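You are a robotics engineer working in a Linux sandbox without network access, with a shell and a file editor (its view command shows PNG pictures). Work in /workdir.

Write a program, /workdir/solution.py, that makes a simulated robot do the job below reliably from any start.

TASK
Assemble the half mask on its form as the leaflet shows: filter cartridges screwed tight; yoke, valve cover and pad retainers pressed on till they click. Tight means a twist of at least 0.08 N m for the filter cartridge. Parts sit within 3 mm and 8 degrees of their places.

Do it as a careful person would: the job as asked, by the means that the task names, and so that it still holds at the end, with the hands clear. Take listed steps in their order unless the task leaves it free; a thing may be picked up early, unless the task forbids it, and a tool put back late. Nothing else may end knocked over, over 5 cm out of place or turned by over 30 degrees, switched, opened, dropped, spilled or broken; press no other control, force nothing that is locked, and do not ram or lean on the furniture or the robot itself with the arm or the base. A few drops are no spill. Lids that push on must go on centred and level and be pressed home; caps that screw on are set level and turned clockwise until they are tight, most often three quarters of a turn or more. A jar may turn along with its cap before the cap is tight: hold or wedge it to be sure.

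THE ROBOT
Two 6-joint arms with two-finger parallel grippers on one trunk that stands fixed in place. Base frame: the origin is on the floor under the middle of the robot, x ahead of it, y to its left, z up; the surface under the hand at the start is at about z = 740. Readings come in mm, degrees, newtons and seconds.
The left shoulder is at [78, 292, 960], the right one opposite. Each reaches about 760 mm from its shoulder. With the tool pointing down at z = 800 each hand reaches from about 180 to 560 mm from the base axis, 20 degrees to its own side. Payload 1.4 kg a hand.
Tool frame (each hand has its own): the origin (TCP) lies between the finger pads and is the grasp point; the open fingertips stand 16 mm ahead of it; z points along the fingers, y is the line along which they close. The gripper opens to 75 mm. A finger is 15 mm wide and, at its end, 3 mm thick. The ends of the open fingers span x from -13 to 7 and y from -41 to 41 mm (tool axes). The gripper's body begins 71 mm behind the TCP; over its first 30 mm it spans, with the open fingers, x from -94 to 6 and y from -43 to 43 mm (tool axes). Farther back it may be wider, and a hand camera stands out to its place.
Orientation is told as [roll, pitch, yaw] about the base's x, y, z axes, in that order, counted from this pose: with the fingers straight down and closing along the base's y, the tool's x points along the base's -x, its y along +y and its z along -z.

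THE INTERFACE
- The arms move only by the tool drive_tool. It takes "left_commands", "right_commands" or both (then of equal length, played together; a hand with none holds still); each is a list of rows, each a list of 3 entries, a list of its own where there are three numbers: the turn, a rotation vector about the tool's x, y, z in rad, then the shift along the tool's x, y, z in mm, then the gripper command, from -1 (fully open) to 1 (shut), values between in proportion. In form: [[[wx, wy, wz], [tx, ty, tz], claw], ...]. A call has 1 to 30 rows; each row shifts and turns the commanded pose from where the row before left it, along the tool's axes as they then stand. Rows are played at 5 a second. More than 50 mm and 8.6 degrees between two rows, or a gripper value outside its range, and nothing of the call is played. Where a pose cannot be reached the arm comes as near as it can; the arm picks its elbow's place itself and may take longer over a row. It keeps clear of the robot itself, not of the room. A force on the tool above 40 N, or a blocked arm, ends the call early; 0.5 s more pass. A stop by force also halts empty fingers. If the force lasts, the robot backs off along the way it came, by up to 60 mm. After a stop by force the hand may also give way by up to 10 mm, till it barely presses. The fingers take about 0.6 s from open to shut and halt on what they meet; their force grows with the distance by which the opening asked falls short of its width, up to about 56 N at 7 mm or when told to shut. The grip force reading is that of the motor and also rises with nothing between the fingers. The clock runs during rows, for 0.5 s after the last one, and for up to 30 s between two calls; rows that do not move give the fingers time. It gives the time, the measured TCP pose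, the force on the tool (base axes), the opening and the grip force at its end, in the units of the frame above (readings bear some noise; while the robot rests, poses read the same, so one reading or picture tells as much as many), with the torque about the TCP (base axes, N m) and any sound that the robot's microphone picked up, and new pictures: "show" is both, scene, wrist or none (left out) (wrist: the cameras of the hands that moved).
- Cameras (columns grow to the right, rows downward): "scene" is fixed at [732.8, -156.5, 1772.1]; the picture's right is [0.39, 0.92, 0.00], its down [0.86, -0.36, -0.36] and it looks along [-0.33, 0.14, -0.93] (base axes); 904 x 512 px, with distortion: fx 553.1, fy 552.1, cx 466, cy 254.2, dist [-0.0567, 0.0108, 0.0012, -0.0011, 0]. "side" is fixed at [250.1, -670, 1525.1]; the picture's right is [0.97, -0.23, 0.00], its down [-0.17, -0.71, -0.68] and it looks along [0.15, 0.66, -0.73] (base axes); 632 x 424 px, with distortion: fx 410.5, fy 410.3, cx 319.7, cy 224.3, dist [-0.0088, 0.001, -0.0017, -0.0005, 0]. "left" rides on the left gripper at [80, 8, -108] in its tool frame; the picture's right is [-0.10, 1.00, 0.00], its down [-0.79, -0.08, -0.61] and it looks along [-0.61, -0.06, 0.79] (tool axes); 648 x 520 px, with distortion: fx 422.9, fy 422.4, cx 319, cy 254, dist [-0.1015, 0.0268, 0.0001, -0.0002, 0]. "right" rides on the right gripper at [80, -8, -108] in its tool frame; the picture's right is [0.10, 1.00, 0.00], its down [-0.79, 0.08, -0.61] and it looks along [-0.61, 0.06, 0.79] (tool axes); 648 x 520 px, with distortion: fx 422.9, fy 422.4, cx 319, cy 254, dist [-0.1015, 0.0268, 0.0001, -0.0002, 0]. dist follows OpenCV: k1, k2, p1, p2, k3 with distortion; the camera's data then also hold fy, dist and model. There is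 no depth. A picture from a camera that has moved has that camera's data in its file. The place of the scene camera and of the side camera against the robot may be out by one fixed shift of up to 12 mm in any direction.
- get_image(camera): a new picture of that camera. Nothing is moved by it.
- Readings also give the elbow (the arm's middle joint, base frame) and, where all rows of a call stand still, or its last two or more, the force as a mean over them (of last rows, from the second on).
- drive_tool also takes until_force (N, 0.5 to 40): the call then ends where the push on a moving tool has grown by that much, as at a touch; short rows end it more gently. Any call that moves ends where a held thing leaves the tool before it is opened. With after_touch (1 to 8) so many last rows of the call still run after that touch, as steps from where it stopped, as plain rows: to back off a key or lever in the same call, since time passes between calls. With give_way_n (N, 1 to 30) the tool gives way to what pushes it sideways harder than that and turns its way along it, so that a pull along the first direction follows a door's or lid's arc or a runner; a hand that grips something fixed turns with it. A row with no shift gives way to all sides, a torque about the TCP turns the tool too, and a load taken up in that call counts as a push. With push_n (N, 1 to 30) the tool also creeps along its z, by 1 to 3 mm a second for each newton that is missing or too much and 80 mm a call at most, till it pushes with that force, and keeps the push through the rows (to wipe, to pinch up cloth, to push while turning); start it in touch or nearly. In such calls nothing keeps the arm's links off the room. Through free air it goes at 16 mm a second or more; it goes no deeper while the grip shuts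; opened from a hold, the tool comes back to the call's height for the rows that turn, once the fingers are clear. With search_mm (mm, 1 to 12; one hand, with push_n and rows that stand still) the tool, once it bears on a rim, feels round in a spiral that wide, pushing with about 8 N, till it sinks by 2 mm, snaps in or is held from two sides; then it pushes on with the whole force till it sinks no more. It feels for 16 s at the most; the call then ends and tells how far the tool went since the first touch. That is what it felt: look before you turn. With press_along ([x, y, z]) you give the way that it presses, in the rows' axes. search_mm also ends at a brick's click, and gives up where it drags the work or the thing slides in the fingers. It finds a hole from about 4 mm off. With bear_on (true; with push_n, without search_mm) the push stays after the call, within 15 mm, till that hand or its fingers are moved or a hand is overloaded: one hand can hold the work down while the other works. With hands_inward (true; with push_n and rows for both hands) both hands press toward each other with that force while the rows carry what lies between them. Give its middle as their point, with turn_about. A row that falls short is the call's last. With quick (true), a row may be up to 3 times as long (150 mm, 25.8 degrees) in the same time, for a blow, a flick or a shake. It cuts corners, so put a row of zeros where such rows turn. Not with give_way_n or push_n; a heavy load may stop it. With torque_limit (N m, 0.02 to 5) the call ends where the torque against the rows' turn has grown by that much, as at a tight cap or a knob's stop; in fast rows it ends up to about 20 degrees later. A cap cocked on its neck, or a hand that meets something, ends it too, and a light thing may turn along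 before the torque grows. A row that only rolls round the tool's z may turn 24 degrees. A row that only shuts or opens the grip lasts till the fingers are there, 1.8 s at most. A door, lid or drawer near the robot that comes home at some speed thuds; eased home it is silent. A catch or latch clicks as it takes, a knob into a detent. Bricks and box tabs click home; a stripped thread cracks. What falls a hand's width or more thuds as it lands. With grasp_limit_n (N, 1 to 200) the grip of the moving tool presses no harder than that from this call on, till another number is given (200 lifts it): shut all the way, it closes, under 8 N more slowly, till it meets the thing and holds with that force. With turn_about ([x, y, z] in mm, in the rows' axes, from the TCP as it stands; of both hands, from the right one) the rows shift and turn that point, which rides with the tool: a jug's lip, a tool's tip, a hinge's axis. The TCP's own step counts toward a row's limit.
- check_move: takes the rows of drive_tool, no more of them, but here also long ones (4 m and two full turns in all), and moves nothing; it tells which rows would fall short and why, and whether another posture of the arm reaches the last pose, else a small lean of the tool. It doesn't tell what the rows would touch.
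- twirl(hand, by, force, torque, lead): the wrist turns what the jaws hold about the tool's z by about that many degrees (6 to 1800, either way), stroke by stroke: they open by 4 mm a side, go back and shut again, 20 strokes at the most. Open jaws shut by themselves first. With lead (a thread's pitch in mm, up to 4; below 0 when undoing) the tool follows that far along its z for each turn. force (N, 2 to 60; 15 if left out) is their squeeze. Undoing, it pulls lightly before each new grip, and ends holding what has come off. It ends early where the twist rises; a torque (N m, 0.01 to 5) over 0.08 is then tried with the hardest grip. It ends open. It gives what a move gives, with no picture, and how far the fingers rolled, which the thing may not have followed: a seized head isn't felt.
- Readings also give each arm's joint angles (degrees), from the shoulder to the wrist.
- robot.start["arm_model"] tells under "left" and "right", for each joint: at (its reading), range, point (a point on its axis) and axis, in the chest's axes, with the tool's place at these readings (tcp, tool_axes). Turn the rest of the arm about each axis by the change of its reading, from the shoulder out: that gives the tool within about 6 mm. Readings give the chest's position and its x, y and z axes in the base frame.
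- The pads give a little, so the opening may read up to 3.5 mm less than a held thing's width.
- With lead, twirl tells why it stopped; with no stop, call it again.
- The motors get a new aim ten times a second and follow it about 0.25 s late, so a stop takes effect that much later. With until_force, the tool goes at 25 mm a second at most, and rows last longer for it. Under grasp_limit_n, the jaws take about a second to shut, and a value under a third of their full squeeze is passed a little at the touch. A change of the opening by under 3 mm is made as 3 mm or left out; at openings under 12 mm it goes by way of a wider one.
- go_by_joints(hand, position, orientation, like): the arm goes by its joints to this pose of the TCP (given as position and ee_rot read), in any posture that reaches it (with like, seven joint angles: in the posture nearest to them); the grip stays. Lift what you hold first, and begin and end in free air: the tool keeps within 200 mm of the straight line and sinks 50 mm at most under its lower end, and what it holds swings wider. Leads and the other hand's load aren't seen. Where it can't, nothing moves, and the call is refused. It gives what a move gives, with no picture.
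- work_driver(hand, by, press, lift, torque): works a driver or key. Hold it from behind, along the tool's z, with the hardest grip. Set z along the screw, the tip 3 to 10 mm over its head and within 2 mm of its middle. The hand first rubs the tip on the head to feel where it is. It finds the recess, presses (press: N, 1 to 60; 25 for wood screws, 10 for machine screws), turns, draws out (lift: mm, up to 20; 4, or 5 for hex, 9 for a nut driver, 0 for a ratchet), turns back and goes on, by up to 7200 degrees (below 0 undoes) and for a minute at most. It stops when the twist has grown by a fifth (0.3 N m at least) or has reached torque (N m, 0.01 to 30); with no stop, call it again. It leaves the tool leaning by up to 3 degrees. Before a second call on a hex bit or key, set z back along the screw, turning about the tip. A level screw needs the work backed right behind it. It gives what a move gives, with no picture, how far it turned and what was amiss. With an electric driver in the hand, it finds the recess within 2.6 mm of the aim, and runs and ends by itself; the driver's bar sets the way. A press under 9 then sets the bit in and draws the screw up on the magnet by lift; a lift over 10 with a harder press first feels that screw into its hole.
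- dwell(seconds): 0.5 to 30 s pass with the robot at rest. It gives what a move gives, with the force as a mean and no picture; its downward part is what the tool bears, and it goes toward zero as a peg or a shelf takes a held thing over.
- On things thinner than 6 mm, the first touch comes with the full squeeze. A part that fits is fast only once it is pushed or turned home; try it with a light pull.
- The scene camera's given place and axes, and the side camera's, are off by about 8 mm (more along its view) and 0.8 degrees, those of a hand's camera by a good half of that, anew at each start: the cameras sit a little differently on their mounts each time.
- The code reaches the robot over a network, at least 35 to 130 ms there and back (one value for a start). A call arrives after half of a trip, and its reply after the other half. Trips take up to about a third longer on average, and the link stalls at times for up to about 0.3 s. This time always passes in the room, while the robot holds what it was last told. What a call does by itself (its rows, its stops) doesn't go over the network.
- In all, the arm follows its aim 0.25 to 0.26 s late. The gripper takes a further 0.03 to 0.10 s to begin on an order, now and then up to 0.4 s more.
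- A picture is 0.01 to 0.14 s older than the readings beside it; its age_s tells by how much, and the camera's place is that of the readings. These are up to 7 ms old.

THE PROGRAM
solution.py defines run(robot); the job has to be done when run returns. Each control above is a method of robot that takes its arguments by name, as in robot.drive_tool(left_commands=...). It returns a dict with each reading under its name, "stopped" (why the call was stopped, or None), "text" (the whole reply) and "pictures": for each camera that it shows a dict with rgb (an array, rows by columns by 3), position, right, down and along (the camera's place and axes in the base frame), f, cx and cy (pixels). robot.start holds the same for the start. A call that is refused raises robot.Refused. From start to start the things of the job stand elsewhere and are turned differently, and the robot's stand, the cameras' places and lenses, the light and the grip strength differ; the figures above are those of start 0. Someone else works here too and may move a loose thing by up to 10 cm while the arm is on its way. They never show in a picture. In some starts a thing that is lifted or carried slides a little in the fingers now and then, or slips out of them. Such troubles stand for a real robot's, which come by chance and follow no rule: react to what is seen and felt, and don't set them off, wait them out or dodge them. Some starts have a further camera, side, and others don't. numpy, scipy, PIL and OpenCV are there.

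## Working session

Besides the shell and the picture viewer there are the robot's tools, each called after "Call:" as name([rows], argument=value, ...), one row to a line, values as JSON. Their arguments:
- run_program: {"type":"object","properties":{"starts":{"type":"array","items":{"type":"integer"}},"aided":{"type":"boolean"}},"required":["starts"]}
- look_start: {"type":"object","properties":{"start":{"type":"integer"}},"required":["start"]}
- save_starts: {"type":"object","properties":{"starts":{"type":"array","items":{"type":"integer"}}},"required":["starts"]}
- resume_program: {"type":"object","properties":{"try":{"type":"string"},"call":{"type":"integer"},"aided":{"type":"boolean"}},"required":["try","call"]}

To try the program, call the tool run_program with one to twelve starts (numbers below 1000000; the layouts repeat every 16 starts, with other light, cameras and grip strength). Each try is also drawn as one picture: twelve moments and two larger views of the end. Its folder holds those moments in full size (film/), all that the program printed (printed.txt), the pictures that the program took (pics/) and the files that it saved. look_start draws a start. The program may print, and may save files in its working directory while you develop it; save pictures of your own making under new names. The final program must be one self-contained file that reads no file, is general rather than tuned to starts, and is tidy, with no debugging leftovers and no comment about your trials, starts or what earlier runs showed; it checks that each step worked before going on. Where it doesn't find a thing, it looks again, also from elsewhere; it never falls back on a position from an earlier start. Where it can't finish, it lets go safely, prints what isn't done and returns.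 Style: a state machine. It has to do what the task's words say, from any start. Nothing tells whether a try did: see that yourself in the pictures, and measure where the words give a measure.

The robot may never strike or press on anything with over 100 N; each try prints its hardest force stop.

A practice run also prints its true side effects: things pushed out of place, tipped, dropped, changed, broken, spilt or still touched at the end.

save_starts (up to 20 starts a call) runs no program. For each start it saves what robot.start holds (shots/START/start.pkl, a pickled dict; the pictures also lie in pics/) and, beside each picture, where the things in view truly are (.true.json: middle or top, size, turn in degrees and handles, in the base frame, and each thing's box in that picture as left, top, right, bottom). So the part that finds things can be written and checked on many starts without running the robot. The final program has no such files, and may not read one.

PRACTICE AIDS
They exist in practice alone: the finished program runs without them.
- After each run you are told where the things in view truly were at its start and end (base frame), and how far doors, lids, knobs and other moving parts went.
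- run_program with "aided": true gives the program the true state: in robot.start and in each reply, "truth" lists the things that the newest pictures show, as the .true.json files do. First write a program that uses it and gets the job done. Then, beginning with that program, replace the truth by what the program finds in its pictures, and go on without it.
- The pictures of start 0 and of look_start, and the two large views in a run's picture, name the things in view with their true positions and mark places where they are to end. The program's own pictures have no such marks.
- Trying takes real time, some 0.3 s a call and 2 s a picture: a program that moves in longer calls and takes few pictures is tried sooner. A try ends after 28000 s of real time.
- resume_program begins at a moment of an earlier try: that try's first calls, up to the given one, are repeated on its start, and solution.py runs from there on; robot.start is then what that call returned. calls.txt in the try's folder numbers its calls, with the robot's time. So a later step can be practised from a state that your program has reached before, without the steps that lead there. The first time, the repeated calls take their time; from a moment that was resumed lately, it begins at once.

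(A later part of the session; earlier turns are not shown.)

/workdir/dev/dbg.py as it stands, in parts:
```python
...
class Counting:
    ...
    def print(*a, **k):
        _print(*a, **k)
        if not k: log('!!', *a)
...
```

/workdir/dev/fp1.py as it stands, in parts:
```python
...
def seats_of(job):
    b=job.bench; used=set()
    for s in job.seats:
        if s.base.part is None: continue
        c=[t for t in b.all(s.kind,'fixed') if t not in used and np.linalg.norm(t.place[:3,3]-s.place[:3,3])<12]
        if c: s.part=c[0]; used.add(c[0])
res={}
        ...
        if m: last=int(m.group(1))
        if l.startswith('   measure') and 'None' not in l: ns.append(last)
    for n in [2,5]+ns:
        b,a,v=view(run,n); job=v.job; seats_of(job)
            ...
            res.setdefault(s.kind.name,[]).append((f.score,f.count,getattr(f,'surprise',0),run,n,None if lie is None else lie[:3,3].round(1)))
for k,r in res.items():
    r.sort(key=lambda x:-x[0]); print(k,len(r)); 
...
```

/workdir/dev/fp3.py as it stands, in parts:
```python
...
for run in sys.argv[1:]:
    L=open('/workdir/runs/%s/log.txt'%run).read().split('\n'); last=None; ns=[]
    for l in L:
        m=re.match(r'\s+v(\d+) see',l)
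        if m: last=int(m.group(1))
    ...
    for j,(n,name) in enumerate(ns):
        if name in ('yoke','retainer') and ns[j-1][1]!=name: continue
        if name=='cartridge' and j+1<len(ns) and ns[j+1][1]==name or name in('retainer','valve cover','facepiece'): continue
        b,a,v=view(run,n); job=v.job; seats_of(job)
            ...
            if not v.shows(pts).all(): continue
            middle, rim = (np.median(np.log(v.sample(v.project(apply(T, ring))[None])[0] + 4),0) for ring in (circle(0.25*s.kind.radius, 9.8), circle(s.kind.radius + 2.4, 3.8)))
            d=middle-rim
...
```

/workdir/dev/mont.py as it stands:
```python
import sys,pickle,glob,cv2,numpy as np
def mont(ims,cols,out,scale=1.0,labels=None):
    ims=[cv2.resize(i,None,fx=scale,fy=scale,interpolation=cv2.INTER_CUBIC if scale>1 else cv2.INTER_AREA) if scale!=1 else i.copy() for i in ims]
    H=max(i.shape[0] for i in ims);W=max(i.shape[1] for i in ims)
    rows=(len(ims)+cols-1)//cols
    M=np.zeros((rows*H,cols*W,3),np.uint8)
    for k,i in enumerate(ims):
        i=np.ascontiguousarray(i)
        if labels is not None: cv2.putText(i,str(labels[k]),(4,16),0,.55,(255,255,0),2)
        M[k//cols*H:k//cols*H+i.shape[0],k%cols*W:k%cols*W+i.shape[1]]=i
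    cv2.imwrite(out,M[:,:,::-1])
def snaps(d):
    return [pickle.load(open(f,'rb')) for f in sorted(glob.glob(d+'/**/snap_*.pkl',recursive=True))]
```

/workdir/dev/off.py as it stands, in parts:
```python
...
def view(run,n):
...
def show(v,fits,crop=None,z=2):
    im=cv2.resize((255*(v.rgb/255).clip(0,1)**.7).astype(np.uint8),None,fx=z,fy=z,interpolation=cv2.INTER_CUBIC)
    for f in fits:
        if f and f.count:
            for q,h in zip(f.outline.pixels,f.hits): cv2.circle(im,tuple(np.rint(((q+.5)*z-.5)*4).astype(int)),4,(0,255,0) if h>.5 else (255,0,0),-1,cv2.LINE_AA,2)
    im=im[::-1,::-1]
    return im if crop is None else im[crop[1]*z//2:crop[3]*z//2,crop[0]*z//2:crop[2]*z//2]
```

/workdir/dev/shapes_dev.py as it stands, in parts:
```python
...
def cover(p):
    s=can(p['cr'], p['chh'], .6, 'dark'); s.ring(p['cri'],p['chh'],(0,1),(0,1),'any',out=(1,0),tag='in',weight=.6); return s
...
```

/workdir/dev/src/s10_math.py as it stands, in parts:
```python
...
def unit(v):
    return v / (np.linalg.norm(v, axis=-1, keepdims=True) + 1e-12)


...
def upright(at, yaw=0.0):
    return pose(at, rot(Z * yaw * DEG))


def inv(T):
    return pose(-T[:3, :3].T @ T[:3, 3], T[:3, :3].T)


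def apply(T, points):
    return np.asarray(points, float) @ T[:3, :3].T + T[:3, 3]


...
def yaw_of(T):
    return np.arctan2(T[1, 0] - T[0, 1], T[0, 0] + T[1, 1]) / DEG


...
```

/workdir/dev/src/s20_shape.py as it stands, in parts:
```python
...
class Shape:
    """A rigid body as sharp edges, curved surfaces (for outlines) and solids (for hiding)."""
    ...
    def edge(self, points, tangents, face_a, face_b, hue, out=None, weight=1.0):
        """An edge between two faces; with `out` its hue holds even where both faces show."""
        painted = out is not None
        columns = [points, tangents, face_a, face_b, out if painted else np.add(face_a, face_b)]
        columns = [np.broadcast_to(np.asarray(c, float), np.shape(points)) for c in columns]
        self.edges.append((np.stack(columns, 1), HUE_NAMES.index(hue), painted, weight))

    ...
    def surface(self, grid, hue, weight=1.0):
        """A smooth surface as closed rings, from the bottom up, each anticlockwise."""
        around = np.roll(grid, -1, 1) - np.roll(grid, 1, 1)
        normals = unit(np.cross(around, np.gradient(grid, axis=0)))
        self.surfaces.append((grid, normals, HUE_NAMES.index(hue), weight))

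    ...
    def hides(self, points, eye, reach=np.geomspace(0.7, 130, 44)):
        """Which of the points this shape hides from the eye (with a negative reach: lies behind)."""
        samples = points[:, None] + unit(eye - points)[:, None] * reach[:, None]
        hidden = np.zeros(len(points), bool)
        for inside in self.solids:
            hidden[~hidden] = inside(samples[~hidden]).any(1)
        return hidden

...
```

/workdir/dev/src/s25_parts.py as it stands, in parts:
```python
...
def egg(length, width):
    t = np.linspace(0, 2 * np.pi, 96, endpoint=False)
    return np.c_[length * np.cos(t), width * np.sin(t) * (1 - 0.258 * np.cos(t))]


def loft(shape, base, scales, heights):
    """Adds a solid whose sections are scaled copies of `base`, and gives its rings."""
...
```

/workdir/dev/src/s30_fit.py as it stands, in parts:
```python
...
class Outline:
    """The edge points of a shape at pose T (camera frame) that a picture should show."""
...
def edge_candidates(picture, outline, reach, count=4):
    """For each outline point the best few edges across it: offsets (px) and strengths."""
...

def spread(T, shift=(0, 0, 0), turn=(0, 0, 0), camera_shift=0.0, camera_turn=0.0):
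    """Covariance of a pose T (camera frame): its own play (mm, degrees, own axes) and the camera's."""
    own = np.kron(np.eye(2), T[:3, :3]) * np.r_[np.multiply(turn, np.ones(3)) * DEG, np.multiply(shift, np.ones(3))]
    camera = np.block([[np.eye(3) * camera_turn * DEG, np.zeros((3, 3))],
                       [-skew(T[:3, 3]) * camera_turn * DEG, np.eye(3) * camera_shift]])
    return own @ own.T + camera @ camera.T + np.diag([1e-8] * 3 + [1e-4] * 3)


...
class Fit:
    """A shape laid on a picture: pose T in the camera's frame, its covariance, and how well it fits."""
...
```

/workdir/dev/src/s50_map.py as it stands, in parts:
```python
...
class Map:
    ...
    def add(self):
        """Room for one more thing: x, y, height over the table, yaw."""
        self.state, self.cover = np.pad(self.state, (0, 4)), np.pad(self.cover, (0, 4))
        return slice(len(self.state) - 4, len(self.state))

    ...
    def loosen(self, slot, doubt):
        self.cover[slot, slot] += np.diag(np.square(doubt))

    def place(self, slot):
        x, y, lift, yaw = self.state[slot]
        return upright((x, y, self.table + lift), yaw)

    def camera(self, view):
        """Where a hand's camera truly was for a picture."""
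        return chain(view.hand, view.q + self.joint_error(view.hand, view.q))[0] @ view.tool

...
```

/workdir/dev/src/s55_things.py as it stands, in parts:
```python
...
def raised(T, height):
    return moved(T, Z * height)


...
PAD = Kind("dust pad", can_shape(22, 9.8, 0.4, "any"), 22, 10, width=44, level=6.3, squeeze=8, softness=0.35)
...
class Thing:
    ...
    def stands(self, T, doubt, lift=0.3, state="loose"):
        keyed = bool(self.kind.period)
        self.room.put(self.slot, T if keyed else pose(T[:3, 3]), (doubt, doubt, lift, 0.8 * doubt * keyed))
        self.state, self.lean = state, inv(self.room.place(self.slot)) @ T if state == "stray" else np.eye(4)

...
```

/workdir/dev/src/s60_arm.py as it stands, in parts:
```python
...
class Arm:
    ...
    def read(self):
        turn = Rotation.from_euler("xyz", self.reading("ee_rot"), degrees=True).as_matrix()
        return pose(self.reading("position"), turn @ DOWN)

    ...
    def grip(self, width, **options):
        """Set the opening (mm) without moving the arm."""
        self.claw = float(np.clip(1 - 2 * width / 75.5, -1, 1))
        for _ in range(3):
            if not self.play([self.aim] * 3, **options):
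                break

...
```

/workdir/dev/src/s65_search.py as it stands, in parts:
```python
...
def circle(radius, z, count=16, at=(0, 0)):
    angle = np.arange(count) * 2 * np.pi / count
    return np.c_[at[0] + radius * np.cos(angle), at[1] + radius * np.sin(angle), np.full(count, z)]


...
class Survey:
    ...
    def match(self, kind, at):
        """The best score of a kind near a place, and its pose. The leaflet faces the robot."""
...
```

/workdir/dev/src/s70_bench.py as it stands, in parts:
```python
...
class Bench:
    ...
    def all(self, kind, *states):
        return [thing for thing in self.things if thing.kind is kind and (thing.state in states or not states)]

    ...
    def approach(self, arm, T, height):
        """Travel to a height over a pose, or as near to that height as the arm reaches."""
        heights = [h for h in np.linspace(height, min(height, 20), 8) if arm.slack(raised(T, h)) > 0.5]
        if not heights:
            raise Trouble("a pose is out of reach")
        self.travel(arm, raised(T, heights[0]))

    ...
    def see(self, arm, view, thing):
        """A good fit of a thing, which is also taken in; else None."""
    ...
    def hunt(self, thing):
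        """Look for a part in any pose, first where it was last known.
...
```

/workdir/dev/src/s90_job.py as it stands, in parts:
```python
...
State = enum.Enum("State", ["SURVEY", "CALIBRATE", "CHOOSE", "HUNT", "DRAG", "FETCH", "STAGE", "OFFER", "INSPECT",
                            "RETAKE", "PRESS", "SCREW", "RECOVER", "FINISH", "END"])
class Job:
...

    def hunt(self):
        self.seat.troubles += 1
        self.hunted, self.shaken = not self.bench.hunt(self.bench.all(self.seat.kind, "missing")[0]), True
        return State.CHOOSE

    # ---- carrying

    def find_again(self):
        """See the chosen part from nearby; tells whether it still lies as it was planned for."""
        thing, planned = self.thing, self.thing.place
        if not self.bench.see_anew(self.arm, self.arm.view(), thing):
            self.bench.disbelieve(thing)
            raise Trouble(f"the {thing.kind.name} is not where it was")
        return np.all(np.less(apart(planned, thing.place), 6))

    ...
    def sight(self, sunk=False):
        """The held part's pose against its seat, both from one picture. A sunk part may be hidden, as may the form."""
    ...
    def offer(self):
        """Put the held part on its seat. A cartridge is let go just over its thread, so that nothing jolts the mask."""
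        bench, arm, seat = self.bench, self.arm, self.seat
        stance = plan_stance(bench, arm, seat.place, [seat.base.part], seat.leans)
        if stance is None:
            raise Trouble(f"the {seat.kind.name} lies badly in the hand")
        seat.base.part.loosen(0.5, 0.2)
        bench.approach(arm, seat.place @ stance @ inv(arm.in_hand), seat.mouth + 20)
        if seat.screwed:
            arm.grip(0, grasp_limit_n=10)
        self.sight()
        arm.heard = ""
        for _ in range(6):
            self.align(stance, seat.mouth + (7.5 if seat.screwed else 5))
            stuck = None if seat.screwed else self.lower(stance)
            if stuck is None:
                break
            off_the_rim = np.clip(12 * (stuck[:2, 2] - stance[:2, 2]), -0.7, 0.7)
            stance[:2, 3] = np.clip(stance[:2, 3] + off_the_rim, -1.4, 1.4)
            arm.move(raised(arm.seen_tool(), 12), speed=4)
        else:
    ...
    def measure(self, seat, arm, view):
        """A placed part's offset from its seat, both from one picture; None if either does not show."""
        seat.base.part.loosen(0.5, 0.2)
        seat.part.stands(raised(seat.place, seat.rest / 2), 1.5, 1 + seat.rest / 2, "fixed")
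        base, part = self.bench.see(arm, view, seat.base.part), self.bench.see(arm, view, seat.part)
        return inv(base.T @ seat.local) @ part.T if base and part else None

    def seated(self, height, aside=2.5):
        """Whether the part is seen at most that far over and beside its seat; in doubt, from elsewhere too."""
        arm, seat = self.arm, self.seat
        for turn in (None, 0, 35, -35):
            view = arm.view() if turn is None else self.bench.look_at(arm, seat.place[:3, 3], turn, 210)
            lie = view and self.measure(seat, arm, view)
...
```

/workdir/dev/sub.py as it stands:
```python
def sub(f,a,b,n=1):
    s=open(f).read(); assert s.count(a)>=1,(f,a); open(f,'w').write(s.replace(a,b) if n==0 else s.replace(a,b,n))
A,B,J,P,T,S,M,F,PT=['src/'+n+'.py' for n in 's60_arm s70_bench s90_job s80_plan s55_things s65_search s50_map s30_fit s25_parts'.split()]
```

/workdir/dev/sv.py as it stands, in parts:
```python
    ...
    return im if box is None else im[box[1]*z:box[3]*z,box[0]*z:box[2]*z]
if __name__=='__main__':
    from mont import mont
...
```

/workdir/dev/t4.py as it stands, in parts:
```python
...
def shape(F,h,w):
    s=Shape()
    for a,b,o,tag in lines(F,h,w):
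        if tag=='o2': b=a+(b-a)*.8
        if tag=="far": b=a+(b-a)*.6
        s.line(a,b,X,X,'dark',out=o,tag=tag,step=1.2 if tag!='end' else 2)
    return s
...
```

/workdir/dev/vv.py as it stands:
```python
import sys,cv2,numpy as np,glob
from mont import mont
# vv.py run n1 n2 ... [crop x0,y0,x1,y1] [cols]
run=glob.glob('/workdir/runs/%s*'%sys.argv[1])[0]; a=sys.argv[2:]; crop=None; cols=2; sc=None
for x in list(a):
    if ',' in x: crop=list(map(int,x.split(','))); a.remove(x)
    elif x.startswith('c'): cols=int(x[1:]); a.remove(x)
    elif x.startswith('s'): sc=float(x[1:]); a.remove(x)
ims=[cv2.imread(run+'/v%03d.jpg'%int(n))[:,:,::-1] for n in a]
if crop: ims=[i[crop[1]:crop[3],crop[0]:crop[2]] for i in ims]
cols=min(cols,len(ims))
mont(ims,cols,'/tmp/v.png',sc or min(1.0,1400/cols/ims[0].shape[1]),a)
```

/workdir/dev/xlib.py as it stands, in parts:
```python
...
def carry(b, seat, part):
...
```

```bash
cd /workdir/dev; sed -i 's/circle(0.25\*s.kind.radius, 9.8)/circle(0.3*s.kind.radius, 2.0)/' fp3.py; time python fp3.py $(cd ../runs; ls -d 065_* 062_* 059_*)
```

```text
059_start147 130 dust pad dust pad False [-0.01 -0.    0.01]
059_start148 120 cartridge dust pad False [0.07 0.12 0.16]
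059_start152 117 cartridge dust pad False [0.03 0.05 0.12]
059_start153 116 dust pad dust pad False [0.02 0.03 0.03]
059_start156 106 cartridge dust pad False [-0.04 -0.02  0.07]
059_start156 114 dust pad dust pad False [-0.05 -0.05 -0.05]
059_start159 127 cartridge dust pad False [-0.    0.    0.05]
062_start172 116 cartridge dust pad False [-0.05 -0.01  0.09]
062_start173 115 dust pad dust pad False [-0.1  -0.05  0.04]
062_start174 58 inlet valve inlet valve True [0.54 0.59 0.15]
062_start177 131 dust pad dust pad False [-0.07 -0.06 -0.  ]
062_start178 122 dust pad dust pad False [0.03 0.03 0.04]
062_start179 132 dust pad dust pad False [0.01 0.01 0.04]
062_start183 113 cartridge dust pad False [-0.14 -0.11 -0.04]
062_start184 123 cartridge dust pad False [0.21 0.24 0.24]
062_start187 63 inlet valve inlet valve True [ 0.43  0.47 -0.07]
062_start191 124 cartridge dust pad False [0.02 0.02 0.03]
065_start195 128 dust pad dust pad False [0.02 0.01 0.01]
065_start204 112 cartridge dust pad False [-0.06 -0.05 -0.01]
065_start205 107 cartridge dust pad False [0.1  0.1  0.14]
065_start205 115 dust pad dust pad False [-0.12 -0.1  -0.07]
065_start206 116 cartridge dust pad False [0.01 0.03 0.13]
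065_start207 131 cartridge dust pad False [-0.11 -0.11 -0.05]
065_start207 143 dust pad dust pad False [-0.21 -0.2  -0.16]
065_start208 101 inlet valve outlet valve True [-0.01 -0.18 -0.18]
065_start208 124 cartridge dust pad False [0.25 0.25 0.28]
065_start213 80 inlet valve outlet valve True [0.16 0.04 0.04]
065_start213 81 inlet valve outlet valve True [-0.09 -0.18 -0.23]
065_start213 115 cartridge dust pad False [0.07 0.1  0.19]
065_start214 109 dust pad dust pad False [-0.13 -0.17 -0.06]
('dust pad', False) 88 [-0.19 -0.13 -0.08 -0.03  0.01] [-1.15 -0.96 -0.53  0.03  0.26]
('dust pad', True) 104 [-0.08 -0.04 -0.    0.02  0.05] [-0.01  0.02  0.06  0.17  0.36]
('inlet valve', False) 157 [-0.08 -0.02  0.01  0.04  0.12] [-1.15 -0.61 -0.22 -0.01  0.44]
('inlet valve', True) 106 [0.39 1.6  1.74 1.87 2.15] [-1.06 -0.73 -0.49 -0.35  0.43]
('outlet valve', False) 4 [0.   0.01 0.06 0.12 0.13] [-0.93 -0.88 -0.4  -0.    0.02]
('outlet valve', True) 97 [0.13 1.49 1.76 1.92 2.19] [-1.42 -1.01 -0.68 -0.39  0.08]
real	2m6.346s
user	2m3.189s
sys	0m4.069s
```

```bash
cd /workdir/dev; python vv.py 065_start208 124 130 134 c3 s0.36
```

```text
(no output)
```

View /tmp/v.png

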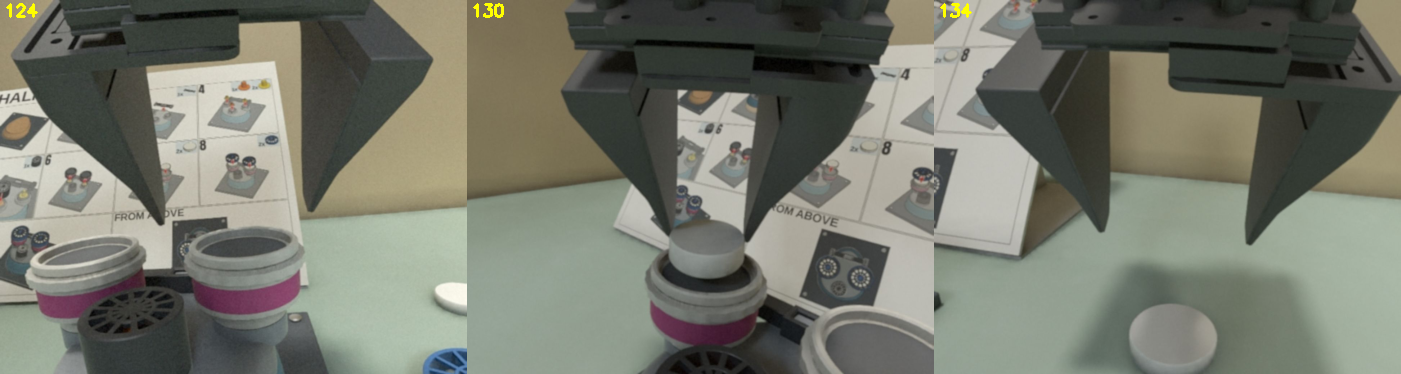

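```bash
cd /workdir/dev; python - <<'E'
s=open('fp1.py').read()
s=s.replace("if l.startswith('   measure') and 'None' not in l: ns.append(last)","if l.startswith(('   measure cartridge','   measure dust pad')) and 'None' not in l: ns.append(last)")
s=s.replace("for n in [2,5]+ns:","for n in ns[-4:]:").replace("if s.base.part is None: continue\n            c=b.all","if s.base.part is None or s.kind is not PAD: continue\n            c=b.all")
s=s[:s.index("for k,r in res.items()")]+'''
r=[x for x in res['dust pad'] if x[0]>.55 and x[5] is not None]; print(len(res['dust pad']),len(r))
for x in sorted(r,key=lambda x:np.hypot(*x[5][:2]))[:8]+sorted(r,key=lambda x:-x[5][2])[:8]: print('    %.2f n%d sur %.1f'%x[:3],*x[3:])
'''
open('fp4.py','w').write(s)
E
time python fp4.py $(cd ../runs; ls -d 065_* 062_* 059_*)
```

```text
162 153
    0.56 n77 sur 0.9 065_start210 96 [-0.1  1.3 -1.2]
    0.57 n72 sur 2.3 062_start174 119 [-1.8 -0.9 -1.9]
    0.64 n74 sur 1.3 059_start148 111 [-2.2 -0.5 -1. ]
    0.76 n73 sur 2.1 062_start177 114 [-2.3 -0.4 -2.4]
    0.75 n70 sur 1.9 065_start195 111 [-2.4 -0.5 -2.4]
    0.63 n72 sur 2.2 065_start211 132 [-2.4 -1.4 -1.3]
    0.63 n83 sur 2.9 065_start205 107 [-2.5 -1.4 -0.8]
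    0.72 n80 sur 3.1 059_start153 97 [-2.2 -2.  -2.8]
    0.61 n97 sur 2.9 062_start187 111 [-4.6 -3.1  2.1]
    0.81 n95 sur 2.9 062_start187 121 [-5.6  1.4  0.9]
    0.73 n92 sur 1.8 059_start146 111 [-5.  -1.7  0.8]
    0.81 n92 sur 1.8 065_start210 105 [-5.  -1.3  0.6]
    0.79 n95 sur 1.4 062_start178 105 [-4.3 -3.8  0.4]
    0.76 n88 sur 1.8 062_start178 105 [-4.5 -0.6  0.3]
    0.88 n45 sur 3.7 065_start210 113 [-5.7  1.   0.3]
    0.83 n86 sur 2.7 059_start146 103 [-4.7 -0.9  0.1]
real	3m52.410s
user	3m48.748s
sys	0m6.489s
```

```bash
cd /workdir/dev; cat > fp5.py <<'E'
# do the edges that a part should hide show?
from off import *
import re
def seats_of(job):
    b=job.bench; used=set()
    for s in job.seats:
        if s.base.part is None: continue
        c=[t for t in b.all(s.kind,'fixed') if t not in used and np.linalg.norm(t.place[:3,3]-s.place[:3,3])<12]
        if c: s.part=c[0]; used.add(c[0])
res={}
for run in sys.argv[1:]:
    L=open('/workdir/runs/%s/log.txt'%run).read().split('\n'); last=None; ns=[]
    for l in L:
        m=re.match(r'\s+v(\d+) see',l)
        if m: last=int(m.group(1))
        if l.startswith('   measure') and 'None' not in l: ns.append((last,l[11:].split(' [')[0]))
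    for j,(n,name) in enumerate(ns):
        if name in ('yoke','retainer') and ns[j-1][1]!=name: continue
        if name=='cartridge' and j+1<len(ns) and ns[j+1][1]==name or name in('retainer','valve cover','facepiece'): continue
        b,a,v=view(run,n); job=v.job; seats_of(job)
        for s in job.seats:
            if not s.kind.softness or s.base.part is None or (s.kind is PAD)!=(name in('cartridge','dust pad')): continue
            s.base.part.loosen(.5,.2); base=b.see(a,v,s.base.part)
            if not base: continue
            o=Outline(v,s.base.kind.shape,base.T); back=inv(base.T@s.local)
            hid=s.kind.shape.hides(apply(inv(s.local),o.points),back[:3,3])&(o.hues>0)
            if hid.sum()<5: continue
            off,st=edge_candidates(v,o,2)
            res.setdefault((s.kind.name,s.part is not None),[]).append((hid.sum(),st.max(1)[hid].mean(),np.median(st.max(1)[hid]),run,n))
for k,r in sorted(res.items()):
    print(k,len(r),*[np.percentile(c,[0,3,10,50,90,97,100]) for c in np.array([x[:3] for x in r]).T],sep='\n   ')
    print(sorted(r,key=lambda x:x[1]*(-1 if k[1] else 1))[:3])
E
time python fp5.py $(cd ../runs; ls -d 065_* 062_* 059_*)
```

```text
('dust pad', False)
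   103
   [29. 35. 40. 68. 79. 87. 92.]
   [0.85 0.92 0.95 0.99 1.   1.   1.  ]
   [0.98 0.99 0.99 1.   1.   1.   1.  ]
[(np.int64(71), np.float32(0.85435426), np.float32(0.9829164), '062_start173', 104), (np.int64(68), np.float32(0.86399883), np.float32(0.98460007), '062_start180', 115), (np.int64(71), np.float32(0.88472575), np.float32(0.9874415), '059_start144', 95)]
('dust pad', True)
   110
   [35.   48.89 70.   77.   82.   86.73 89.  ]
   [0.06 0.08 0.1  0.12 0.16 0.21 0.52]
   [0.   0.01 0.02 0.04 0.08 0.1  0.51]
[(np.int64(54), np.float32(0.520819), np.float32(0.51245475), '059_start154', 171), (np.int64(67), np.float32(0.23285764), np.float32(0.061920635), '065_start204', 138), (np.int64(65), np.float32(0.21635412), np.float32(0.09140001), '059_start152', 153)]
('inlet valve', False)
   172
   [ 9.  18.  25.1 44.  51.  51.  55. ]
   [0.45 0.82 0.85 0.92 0.96 0.97 0.99]
   [0.1 1.  1.  1.  1.  1.  1. ]
[(np.int64(36), np.float32(0.4452437), np.float32(0.10018434), '059_start144', 25), (np.int64(22), np.float32(0.7614464), np.float32(0.9921893), '062_start172', 45), (np.int64(34), np.float32(0.7628503), np.float32(0.99434716), '065_start211', 54)]
('inlet valve', True)
   110
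   [ 5.   27.27 40.   46.   49.   51.   51.  ]
   [0.07 0.12 0.15 0.19 0.26 0.29 0.37]
   [0.   0.   0.   0.08 0.18 0.26 0.35]
[(np.int64(32), np.float32(0.37330398), np.float32(0.34749305), '062_start174', 58), (np.int64(39), np.float32(0.3182656), np.float32(0.2671476), '062_start180', 64), (np.int64(40), np.float32(0.2975827), np.float32(0.17465523), '065_start208', 56)]
('outlet valve', False)
   8
   [ 7.    7.21  7.7  16.   31.4  40.22 44.  ]
   [0.87 0.87 0.88 0.92 0.93 0.93 0.93]
   [1. 1. 1. 1. 1. 1. 1.]
[(np.int64(7), np.float32(0.86842376), np.float32(0.99993795), '065_start205', 29), (np.int64(8), np.float32(0.8814113), np.float32(0.99974906), '059_start154', 31), (np.int64(11), np.float32(0.9079446), np.float32(0.9993962), '065_start212', 34)]
('outlet valve', True)
   103
   [ 6.   12.06 31.   47.   51.   52.   54.  ]
   [0.02 0.06 0.1  0.19 0.26 0.31 0.35]
   [0.   0.   0.   0.03 0.11 0.22 0.28]
[(np.int64(52), np.float32(0.3460491), np.float32(0.24606954), '065_start208', 101), (np.int64(39), np.float32(0.337947), np.float32(0.2799227), '065_start195', 47), (np.int64(47), np.float32(0.31742322), np.float32(0.093549065), '065_start213', 34)]
real	4m20.304s
user	4m15.929s
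sys	0m8.140s
```

```bash
cd /workdir/dev; python - <<'E'
from sub import *
sub(F,'''def spread(T, shift''','''def laid_bare(picture, shape, T, cover, local):
    """How plainly (0 to 1) a shape at T shows the painted edges that a cover at `local` on it would hide."""
    outline = Outline(picture, shape, T)
    hidden = cover.hides(apply(inv(local), outline.points), inv(T @ local)[:3, 3]) & (outline.hues > 0)
    return edge_candidates(picture, outline, 2)[1].max(1)[hidden].sum() / max(hidden.sum(), 5)


def spread(T, shift''')
sub(J,'''        """A placed part's offset from its seat, both from one picture; None if either does not show."""
        seat.base.part.loosen(0.5, 0.2)
        seat.part.stands(raised(seat.place, seat.rest / 2), 1.5, 1 + seat.rest / 2, "fixed")
        base, part = self.bench.see(arm, view, seat.base.part), self.bench.see(arm, view, seat.part)
        return inv(base.T @ seat.local) @ part.T if base and part else None
''','''        """A placed part's offset from its seat, both from one picture; None if either does not show.
        The outline of a valve or a pad is too like that of its empty seat, so it must also hide that seat."""
        kind = seat.kind
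        seat.base.part.loosen(0.5, 0.2)
        seat.part.stands(raised(seat.place, seat.rest / 2), 1.5, 1 + seat.rest / 2, "fixed")
        base = self.bench.see(arm, view, seat.base.part)
        if not base or kind.softness and laid_bare(view, seat.base.kind.shape, base.T, kind.shape, seat.local) > 0.6:
            return None
        part = self.bench.see(arm, view, seat.part)
        return part and inv(base.T @ seat.local) @ part.T
''')
sub(J,'''    def hunt(self):
        self.seat.troubles += 1
        self.hunted, self.shaken = not self.bench.hunt(self.bench.all(self.seat.kind, "missing")[0]), True
        return State.CHOOSE
''','''    def hunt(self):
        """Look for a lost part. One that was lost over its seat may have dropped into place."""
        seat, thing = self.seat, self.bench.all(self.seat.kind, "missing")[0]
        seat.troubles, self.shaken, last = seat.troubles + 1, True, thing.place
        if seat.hold and np.hypot(*(last - seat.place)[:2, 3]) < 30:
            self.arm, seat.part = seat.hold[0], thing
            if self.seated(seat.rest + 2.2):
                self.clicked = "snap" in self.arm.heard
                return State.INSPECT
            seat.part = None
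            thing.stands(last, 50, state="missing")
        self.hunted = not self.bench.hunt(thing)
        return State.CHOOSE
''')
sub(J,'''        seat.base.part.loosen(0.5, 0.2)
        bench.approach(arm, seat.place @ stance @ inv(arm.in_hand), seat.mouth + 20)
        if seat.screwed:
            arm.grip(0, grasp_limit_n=10)
        self.sight()
        arm.heard = ""
''','''        seat.base.part.loosen(0.5, 0.2)
        seat.hold, arm.heard = (arm, stance @ inv(arm.in_hand), self.carry.width), ""
        bench.approach(arm, seat.place @ stance @ inv(arm.in_hand), seat.mouth + 20)
        if seat.screwed:
            arm.grip(0, grasp_limit_n=10)
        self.sight()
''')
E
python vv.py 065_start209 18 22 27 29 c2 s0.55
```

```text
(no output)
```

View /tmp/v.png

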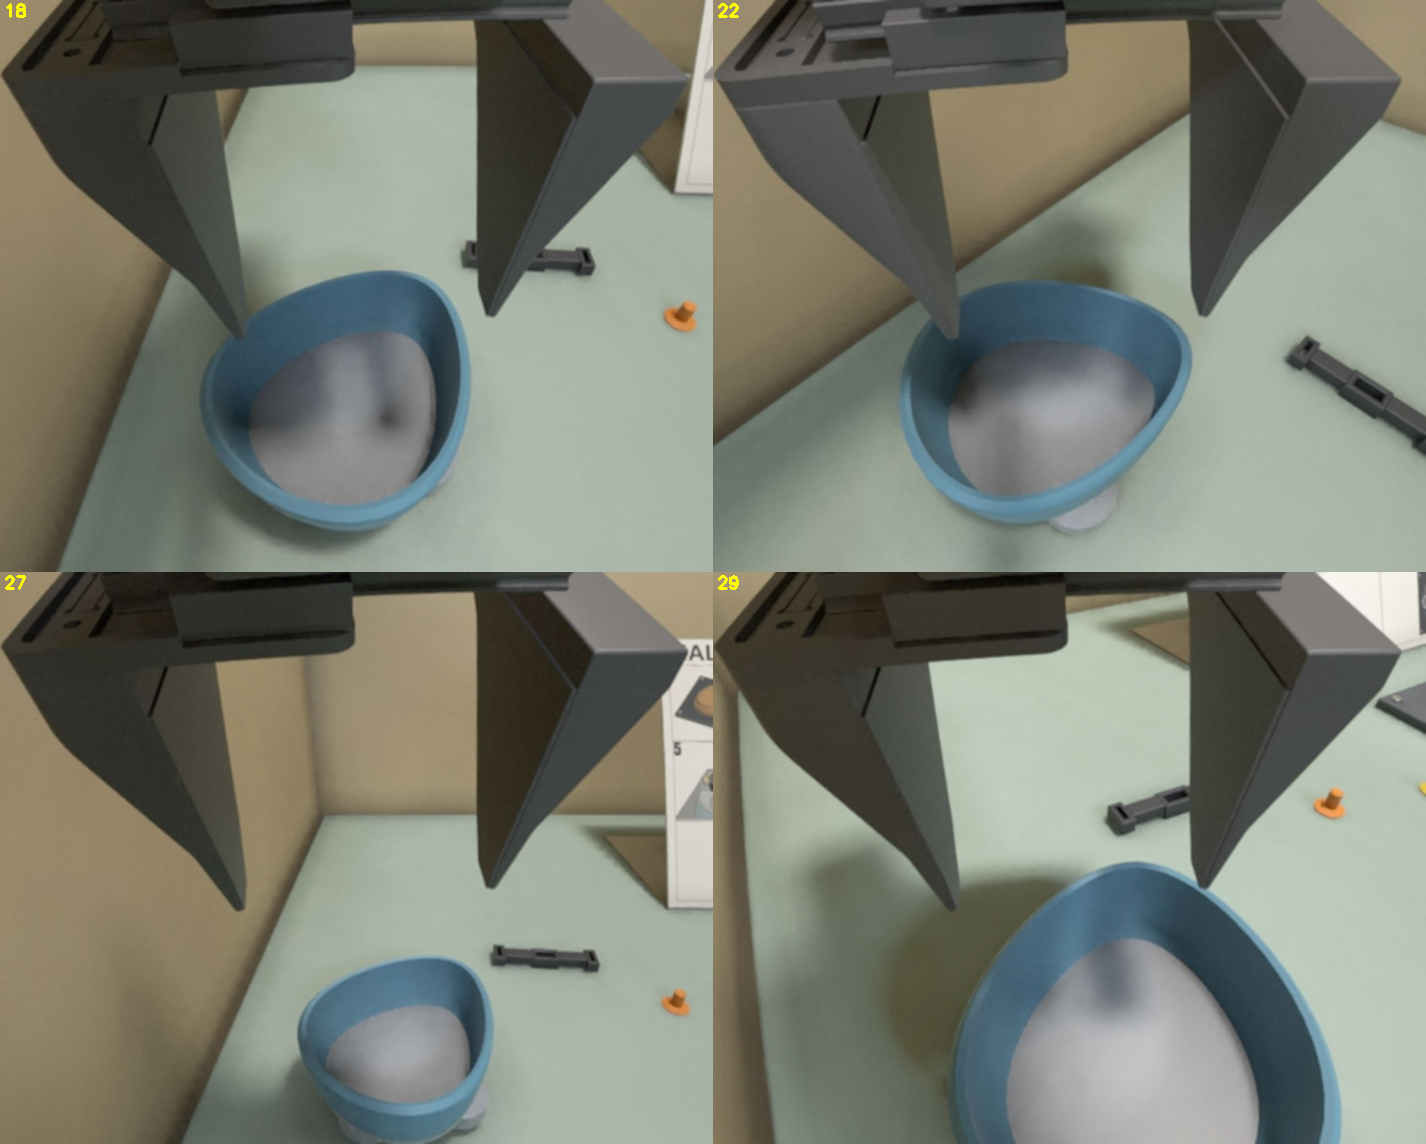

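```bash
cd /workdir/dev; cat > bowl1.py <<'E'
from off import *
from scipy.optimize import minimize
def bowl(p):
    outer,zo,wall,zi,wall2,zs=p
    shape,base=Shape(),egg(67.2,57.16); u=np.linspace(1,0,14)
    tang=np.c_[unit(np.roll(base,-1,0)-np.roll(base,1,0)),np.zeros(96)]; out=np.cross(tang,Z)
    ring=lambda k,z,w=0: np.c_[base*k,np.full(96,z)]-w*out
    a,b=Shape(),Shape(); sc=1-0.112*u+0.11*u*(1-u); hs=66.4-40.7*u
    skirt=loft(a,base,sc,hs); loft(b,base,sc-0.075,hs+0.1)
    shape.solids=[lambda q:a.solids[0](q)&~b.solids[0](q)]
    shape.surface(skirt[:-1],'teal')
    shape.edge(ring(1,zo,outer),tang,Z,out,'teal')
    shape.edge(ring(1,zi,wall),tang,Z,-out,'teal')
    shape.edge(ring(.888,zs,wall2),tang,unit(-out+.5*Z),unit(-out+.5*Z),'teal',out=-out-Z)
    return shape
def drawfit(v,shape,T,z=2):
    im=cv2.resize((255*(v.rgb/255).clip(0,1)**.7).astype(np.uint8),None,fx=z,fy=z,interpolation=cv2.INTER_CUBIC)
    o=Outline(v,shape,T); off,st=edge_candidates(v,o,3); h=(np.minimum(st*2.5,1)*np.exp(-.5*(off/.9)**2)).max(1)
    for q,k in zip(o.pixels,h): cv2.circle(im,tuple(np.rint(((q+.5)*z-.5)*4).astype(int)),5,(0,255,0) if k>.5 else (255,0,0),-1,cv2.LINE_AA,2)
    return im[::-1,::-1]
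if __name__=='__main__':
    V=[view('065_start209',n) for n in (18,22,26,27,28,29)]
    p=np.array([0,65.5,4.5,66.4,4.5,25.7]); sh=bowl(p); Ts=[]
    for b,a,v in V:
        cam=b.room.camera(v); t=[x for x in v.truth if 'facep' in x['name']]
        c=t[0]['centre'] if t else c
        best=None
        for yaw in range(0,360,30):
            T=inv(cam)@upright((c[0],c[1],b.room.table),yaw)
            f=Fit(v,sh,T,spread(T,(8,8,1.5),(.5,.5,20)),40,reaches=(22,16,11,7,4,3))
            if best is None or f.score>best.score: best=f
        P=cam@best.T; print(t and (t[0]['centre'],t[0]['yaw'],t[0]['tilt'],t[0].get('size')),'%.2f'%best.score,best.count,P[:3,3],yaw_of(P),b.room.table); Ts.append(best.T)
    T0=list(Ts)
    def cost(p):
        sh=bowl(p); s=0
        for (b,a,v),T in zip(V,Ts):
            cam=b.room.camera(v); P=cam@T; G=inv(cam)@upright((*P[:2,3],b.room.table),yaw_of(P))
            s+=Fit(v,sh,G,spread(G,(8,8,1.0),(.5,.5,10)),start=T,reaches=(7,4,3)).score
        return -s/len(V)
    r=minimize(cost,p,method='Nelder-Mead',options=dict(initial_simplex=np.vstack([p,p+np.diag([1,1.5,1.5,1,2,3])]),maxfev=220)); print(r.x,r.fun,cost(p))
    sh=bowl(r.x); ims=[]
    for k in (0,1,3,5):
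        b,a,v=V[k]; f=Fit(v,sh,Ts[k],spread(Ts[k],(8,8,1.0),(.5,.5,10))); print(f.score,(b.room.camera(v)@f.T)[:3,3]); ims.append(drawfit(v,sh,f.T)[400:,200:1200])
    from mont import mont; mont(ims,2,'/tmp/v.png',.7,list('abcd'))
E
time python bowl1.py
```

```text
Traceback (most recent call last):
  File "/workdir/dev/bowl1.py", line 26, in <module>
    c=t[0]['centre'] if t else c
                               ^
NameError: name 'c' is not defined

real	0m5.182s
user	0m5.030s
sys	0m0.277s
```

View /tmp/v.png

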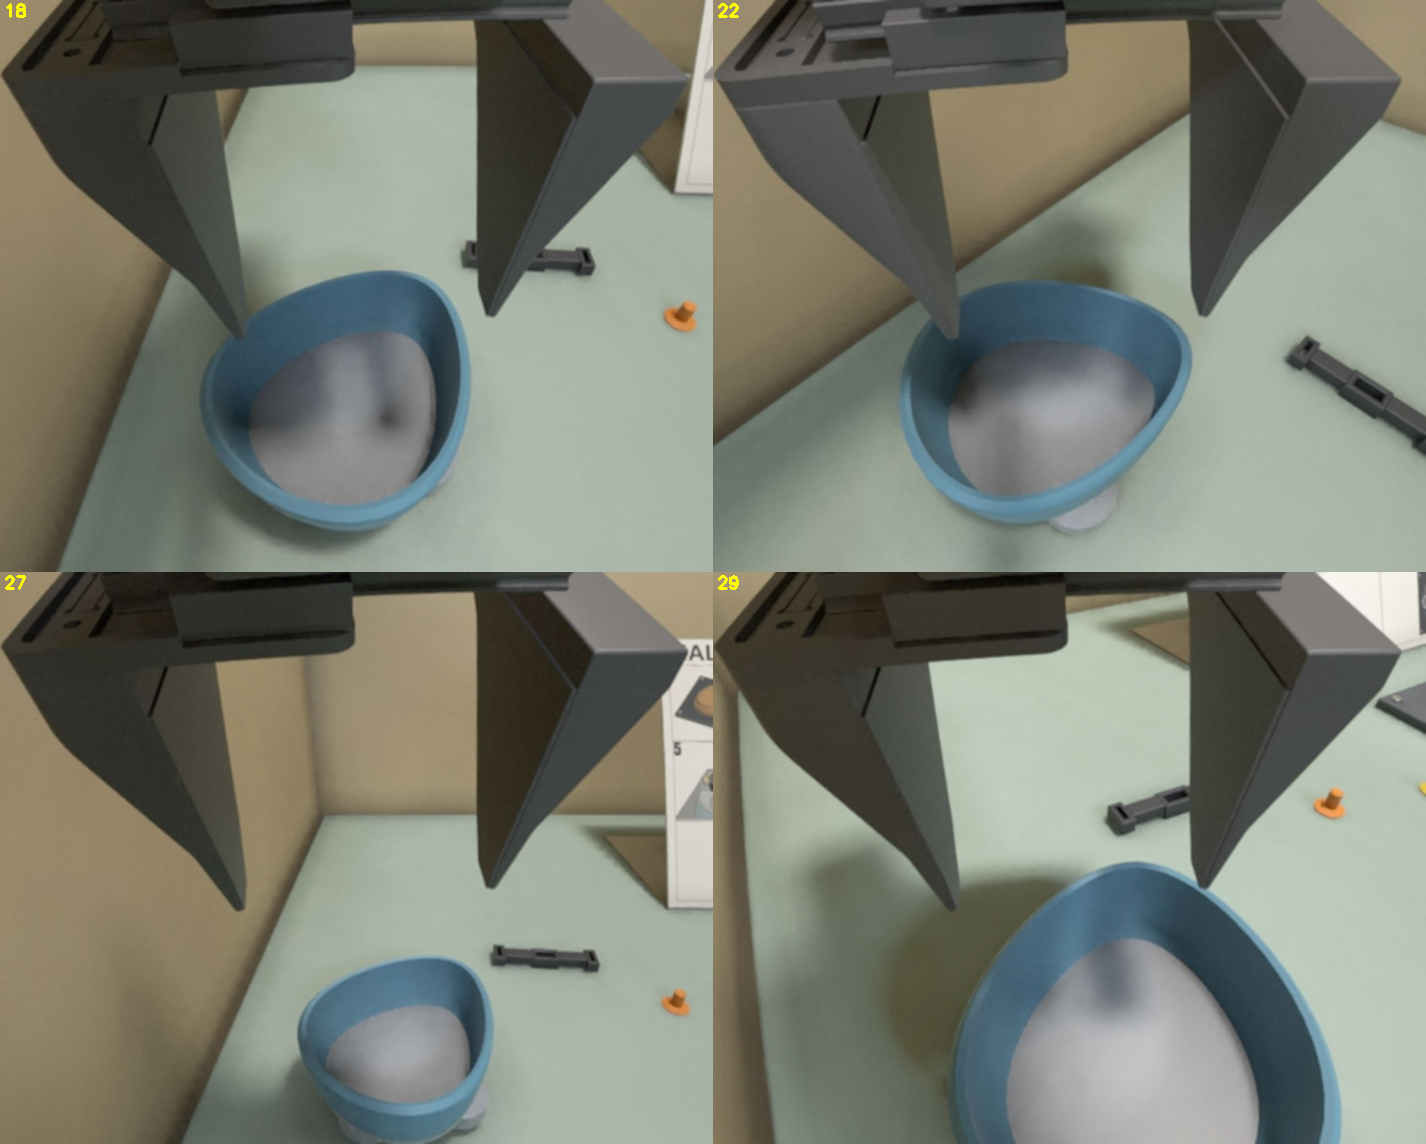

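```bash
cd /workdir/dev; grep -E "anyhow" ../runs/065_start209/log.txt | head -8 | cut -c1-200; sed -i 's/Ts=\[\]$/Ts=[]; c=(490,350)/' bowl1.py; time python bowl1.py
```

```text
    v018 anyhow [523. 358. 771.] -> 0.25 [506. 380. 758.] lean 17 | 
    v018 anyhow [691.  91. 775.] -> 0.48 [660.  60. 746.] lean 29 | 
    v019 anyhow [947. 251. 771.] -> 0.51 [944. 238. 722.] lean 19 | 
    v019 anyhow [ 693. -249.  779.] -> 0.49 [ 688. -269.  823.] lean 11 | 
    v019 anyhow [690.  40. 775.] -> 0.46 [664.  26. 741.] lean 30 | 
    v020 anyhow [ 701. -310.  791.] -> 0.25 [ 691. -281.  811.] lean 19 | 
    v020 anyhow [ 698. -124.  785.] -> 0.30 [ 706. -109.  810.] lean 20 | 
    v021 anyhow [ 705. -301.  801.] -> 0.32 [ 731. -272.  818.] lean 24 | 
[] 0.76 241 [484.76 356.95 738.71] -32.27629406509731 741.1943178638344
[] 0.79 241 [484.72 355.43 738.97] -33.397850487699316 741.1943178638344
[] 0.89 167 [485.01 358.03 739.1 ] -32.47120425251514 741.1943178638344
[] 0.84 249 [483.74 357.29 737.91] -31.30734548737644 741.1943178638344
[] 0.86 115 [485.06 356.41 740.32] -31.90090893094889 741.1943178638344
[] 0.75 168 [483.93 355.6  738.67] -32.49623398017157 741.1943178638344
[-0.34 65.22  5.   67.62  4.12 26.21] -0.8635505794825805 -0.8039281006005915
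0.8473285285296098 [484.56 356.65 738.46]
0.8440598192293869 [484.7  355.87 738.35]
0.9124272493994753 [484.04 357.26 737.18]
0.8136368606619255 [484.02 355.6  738.14]
real	0m37.340s
user	0m37.313s
sys	0m0.248s
```

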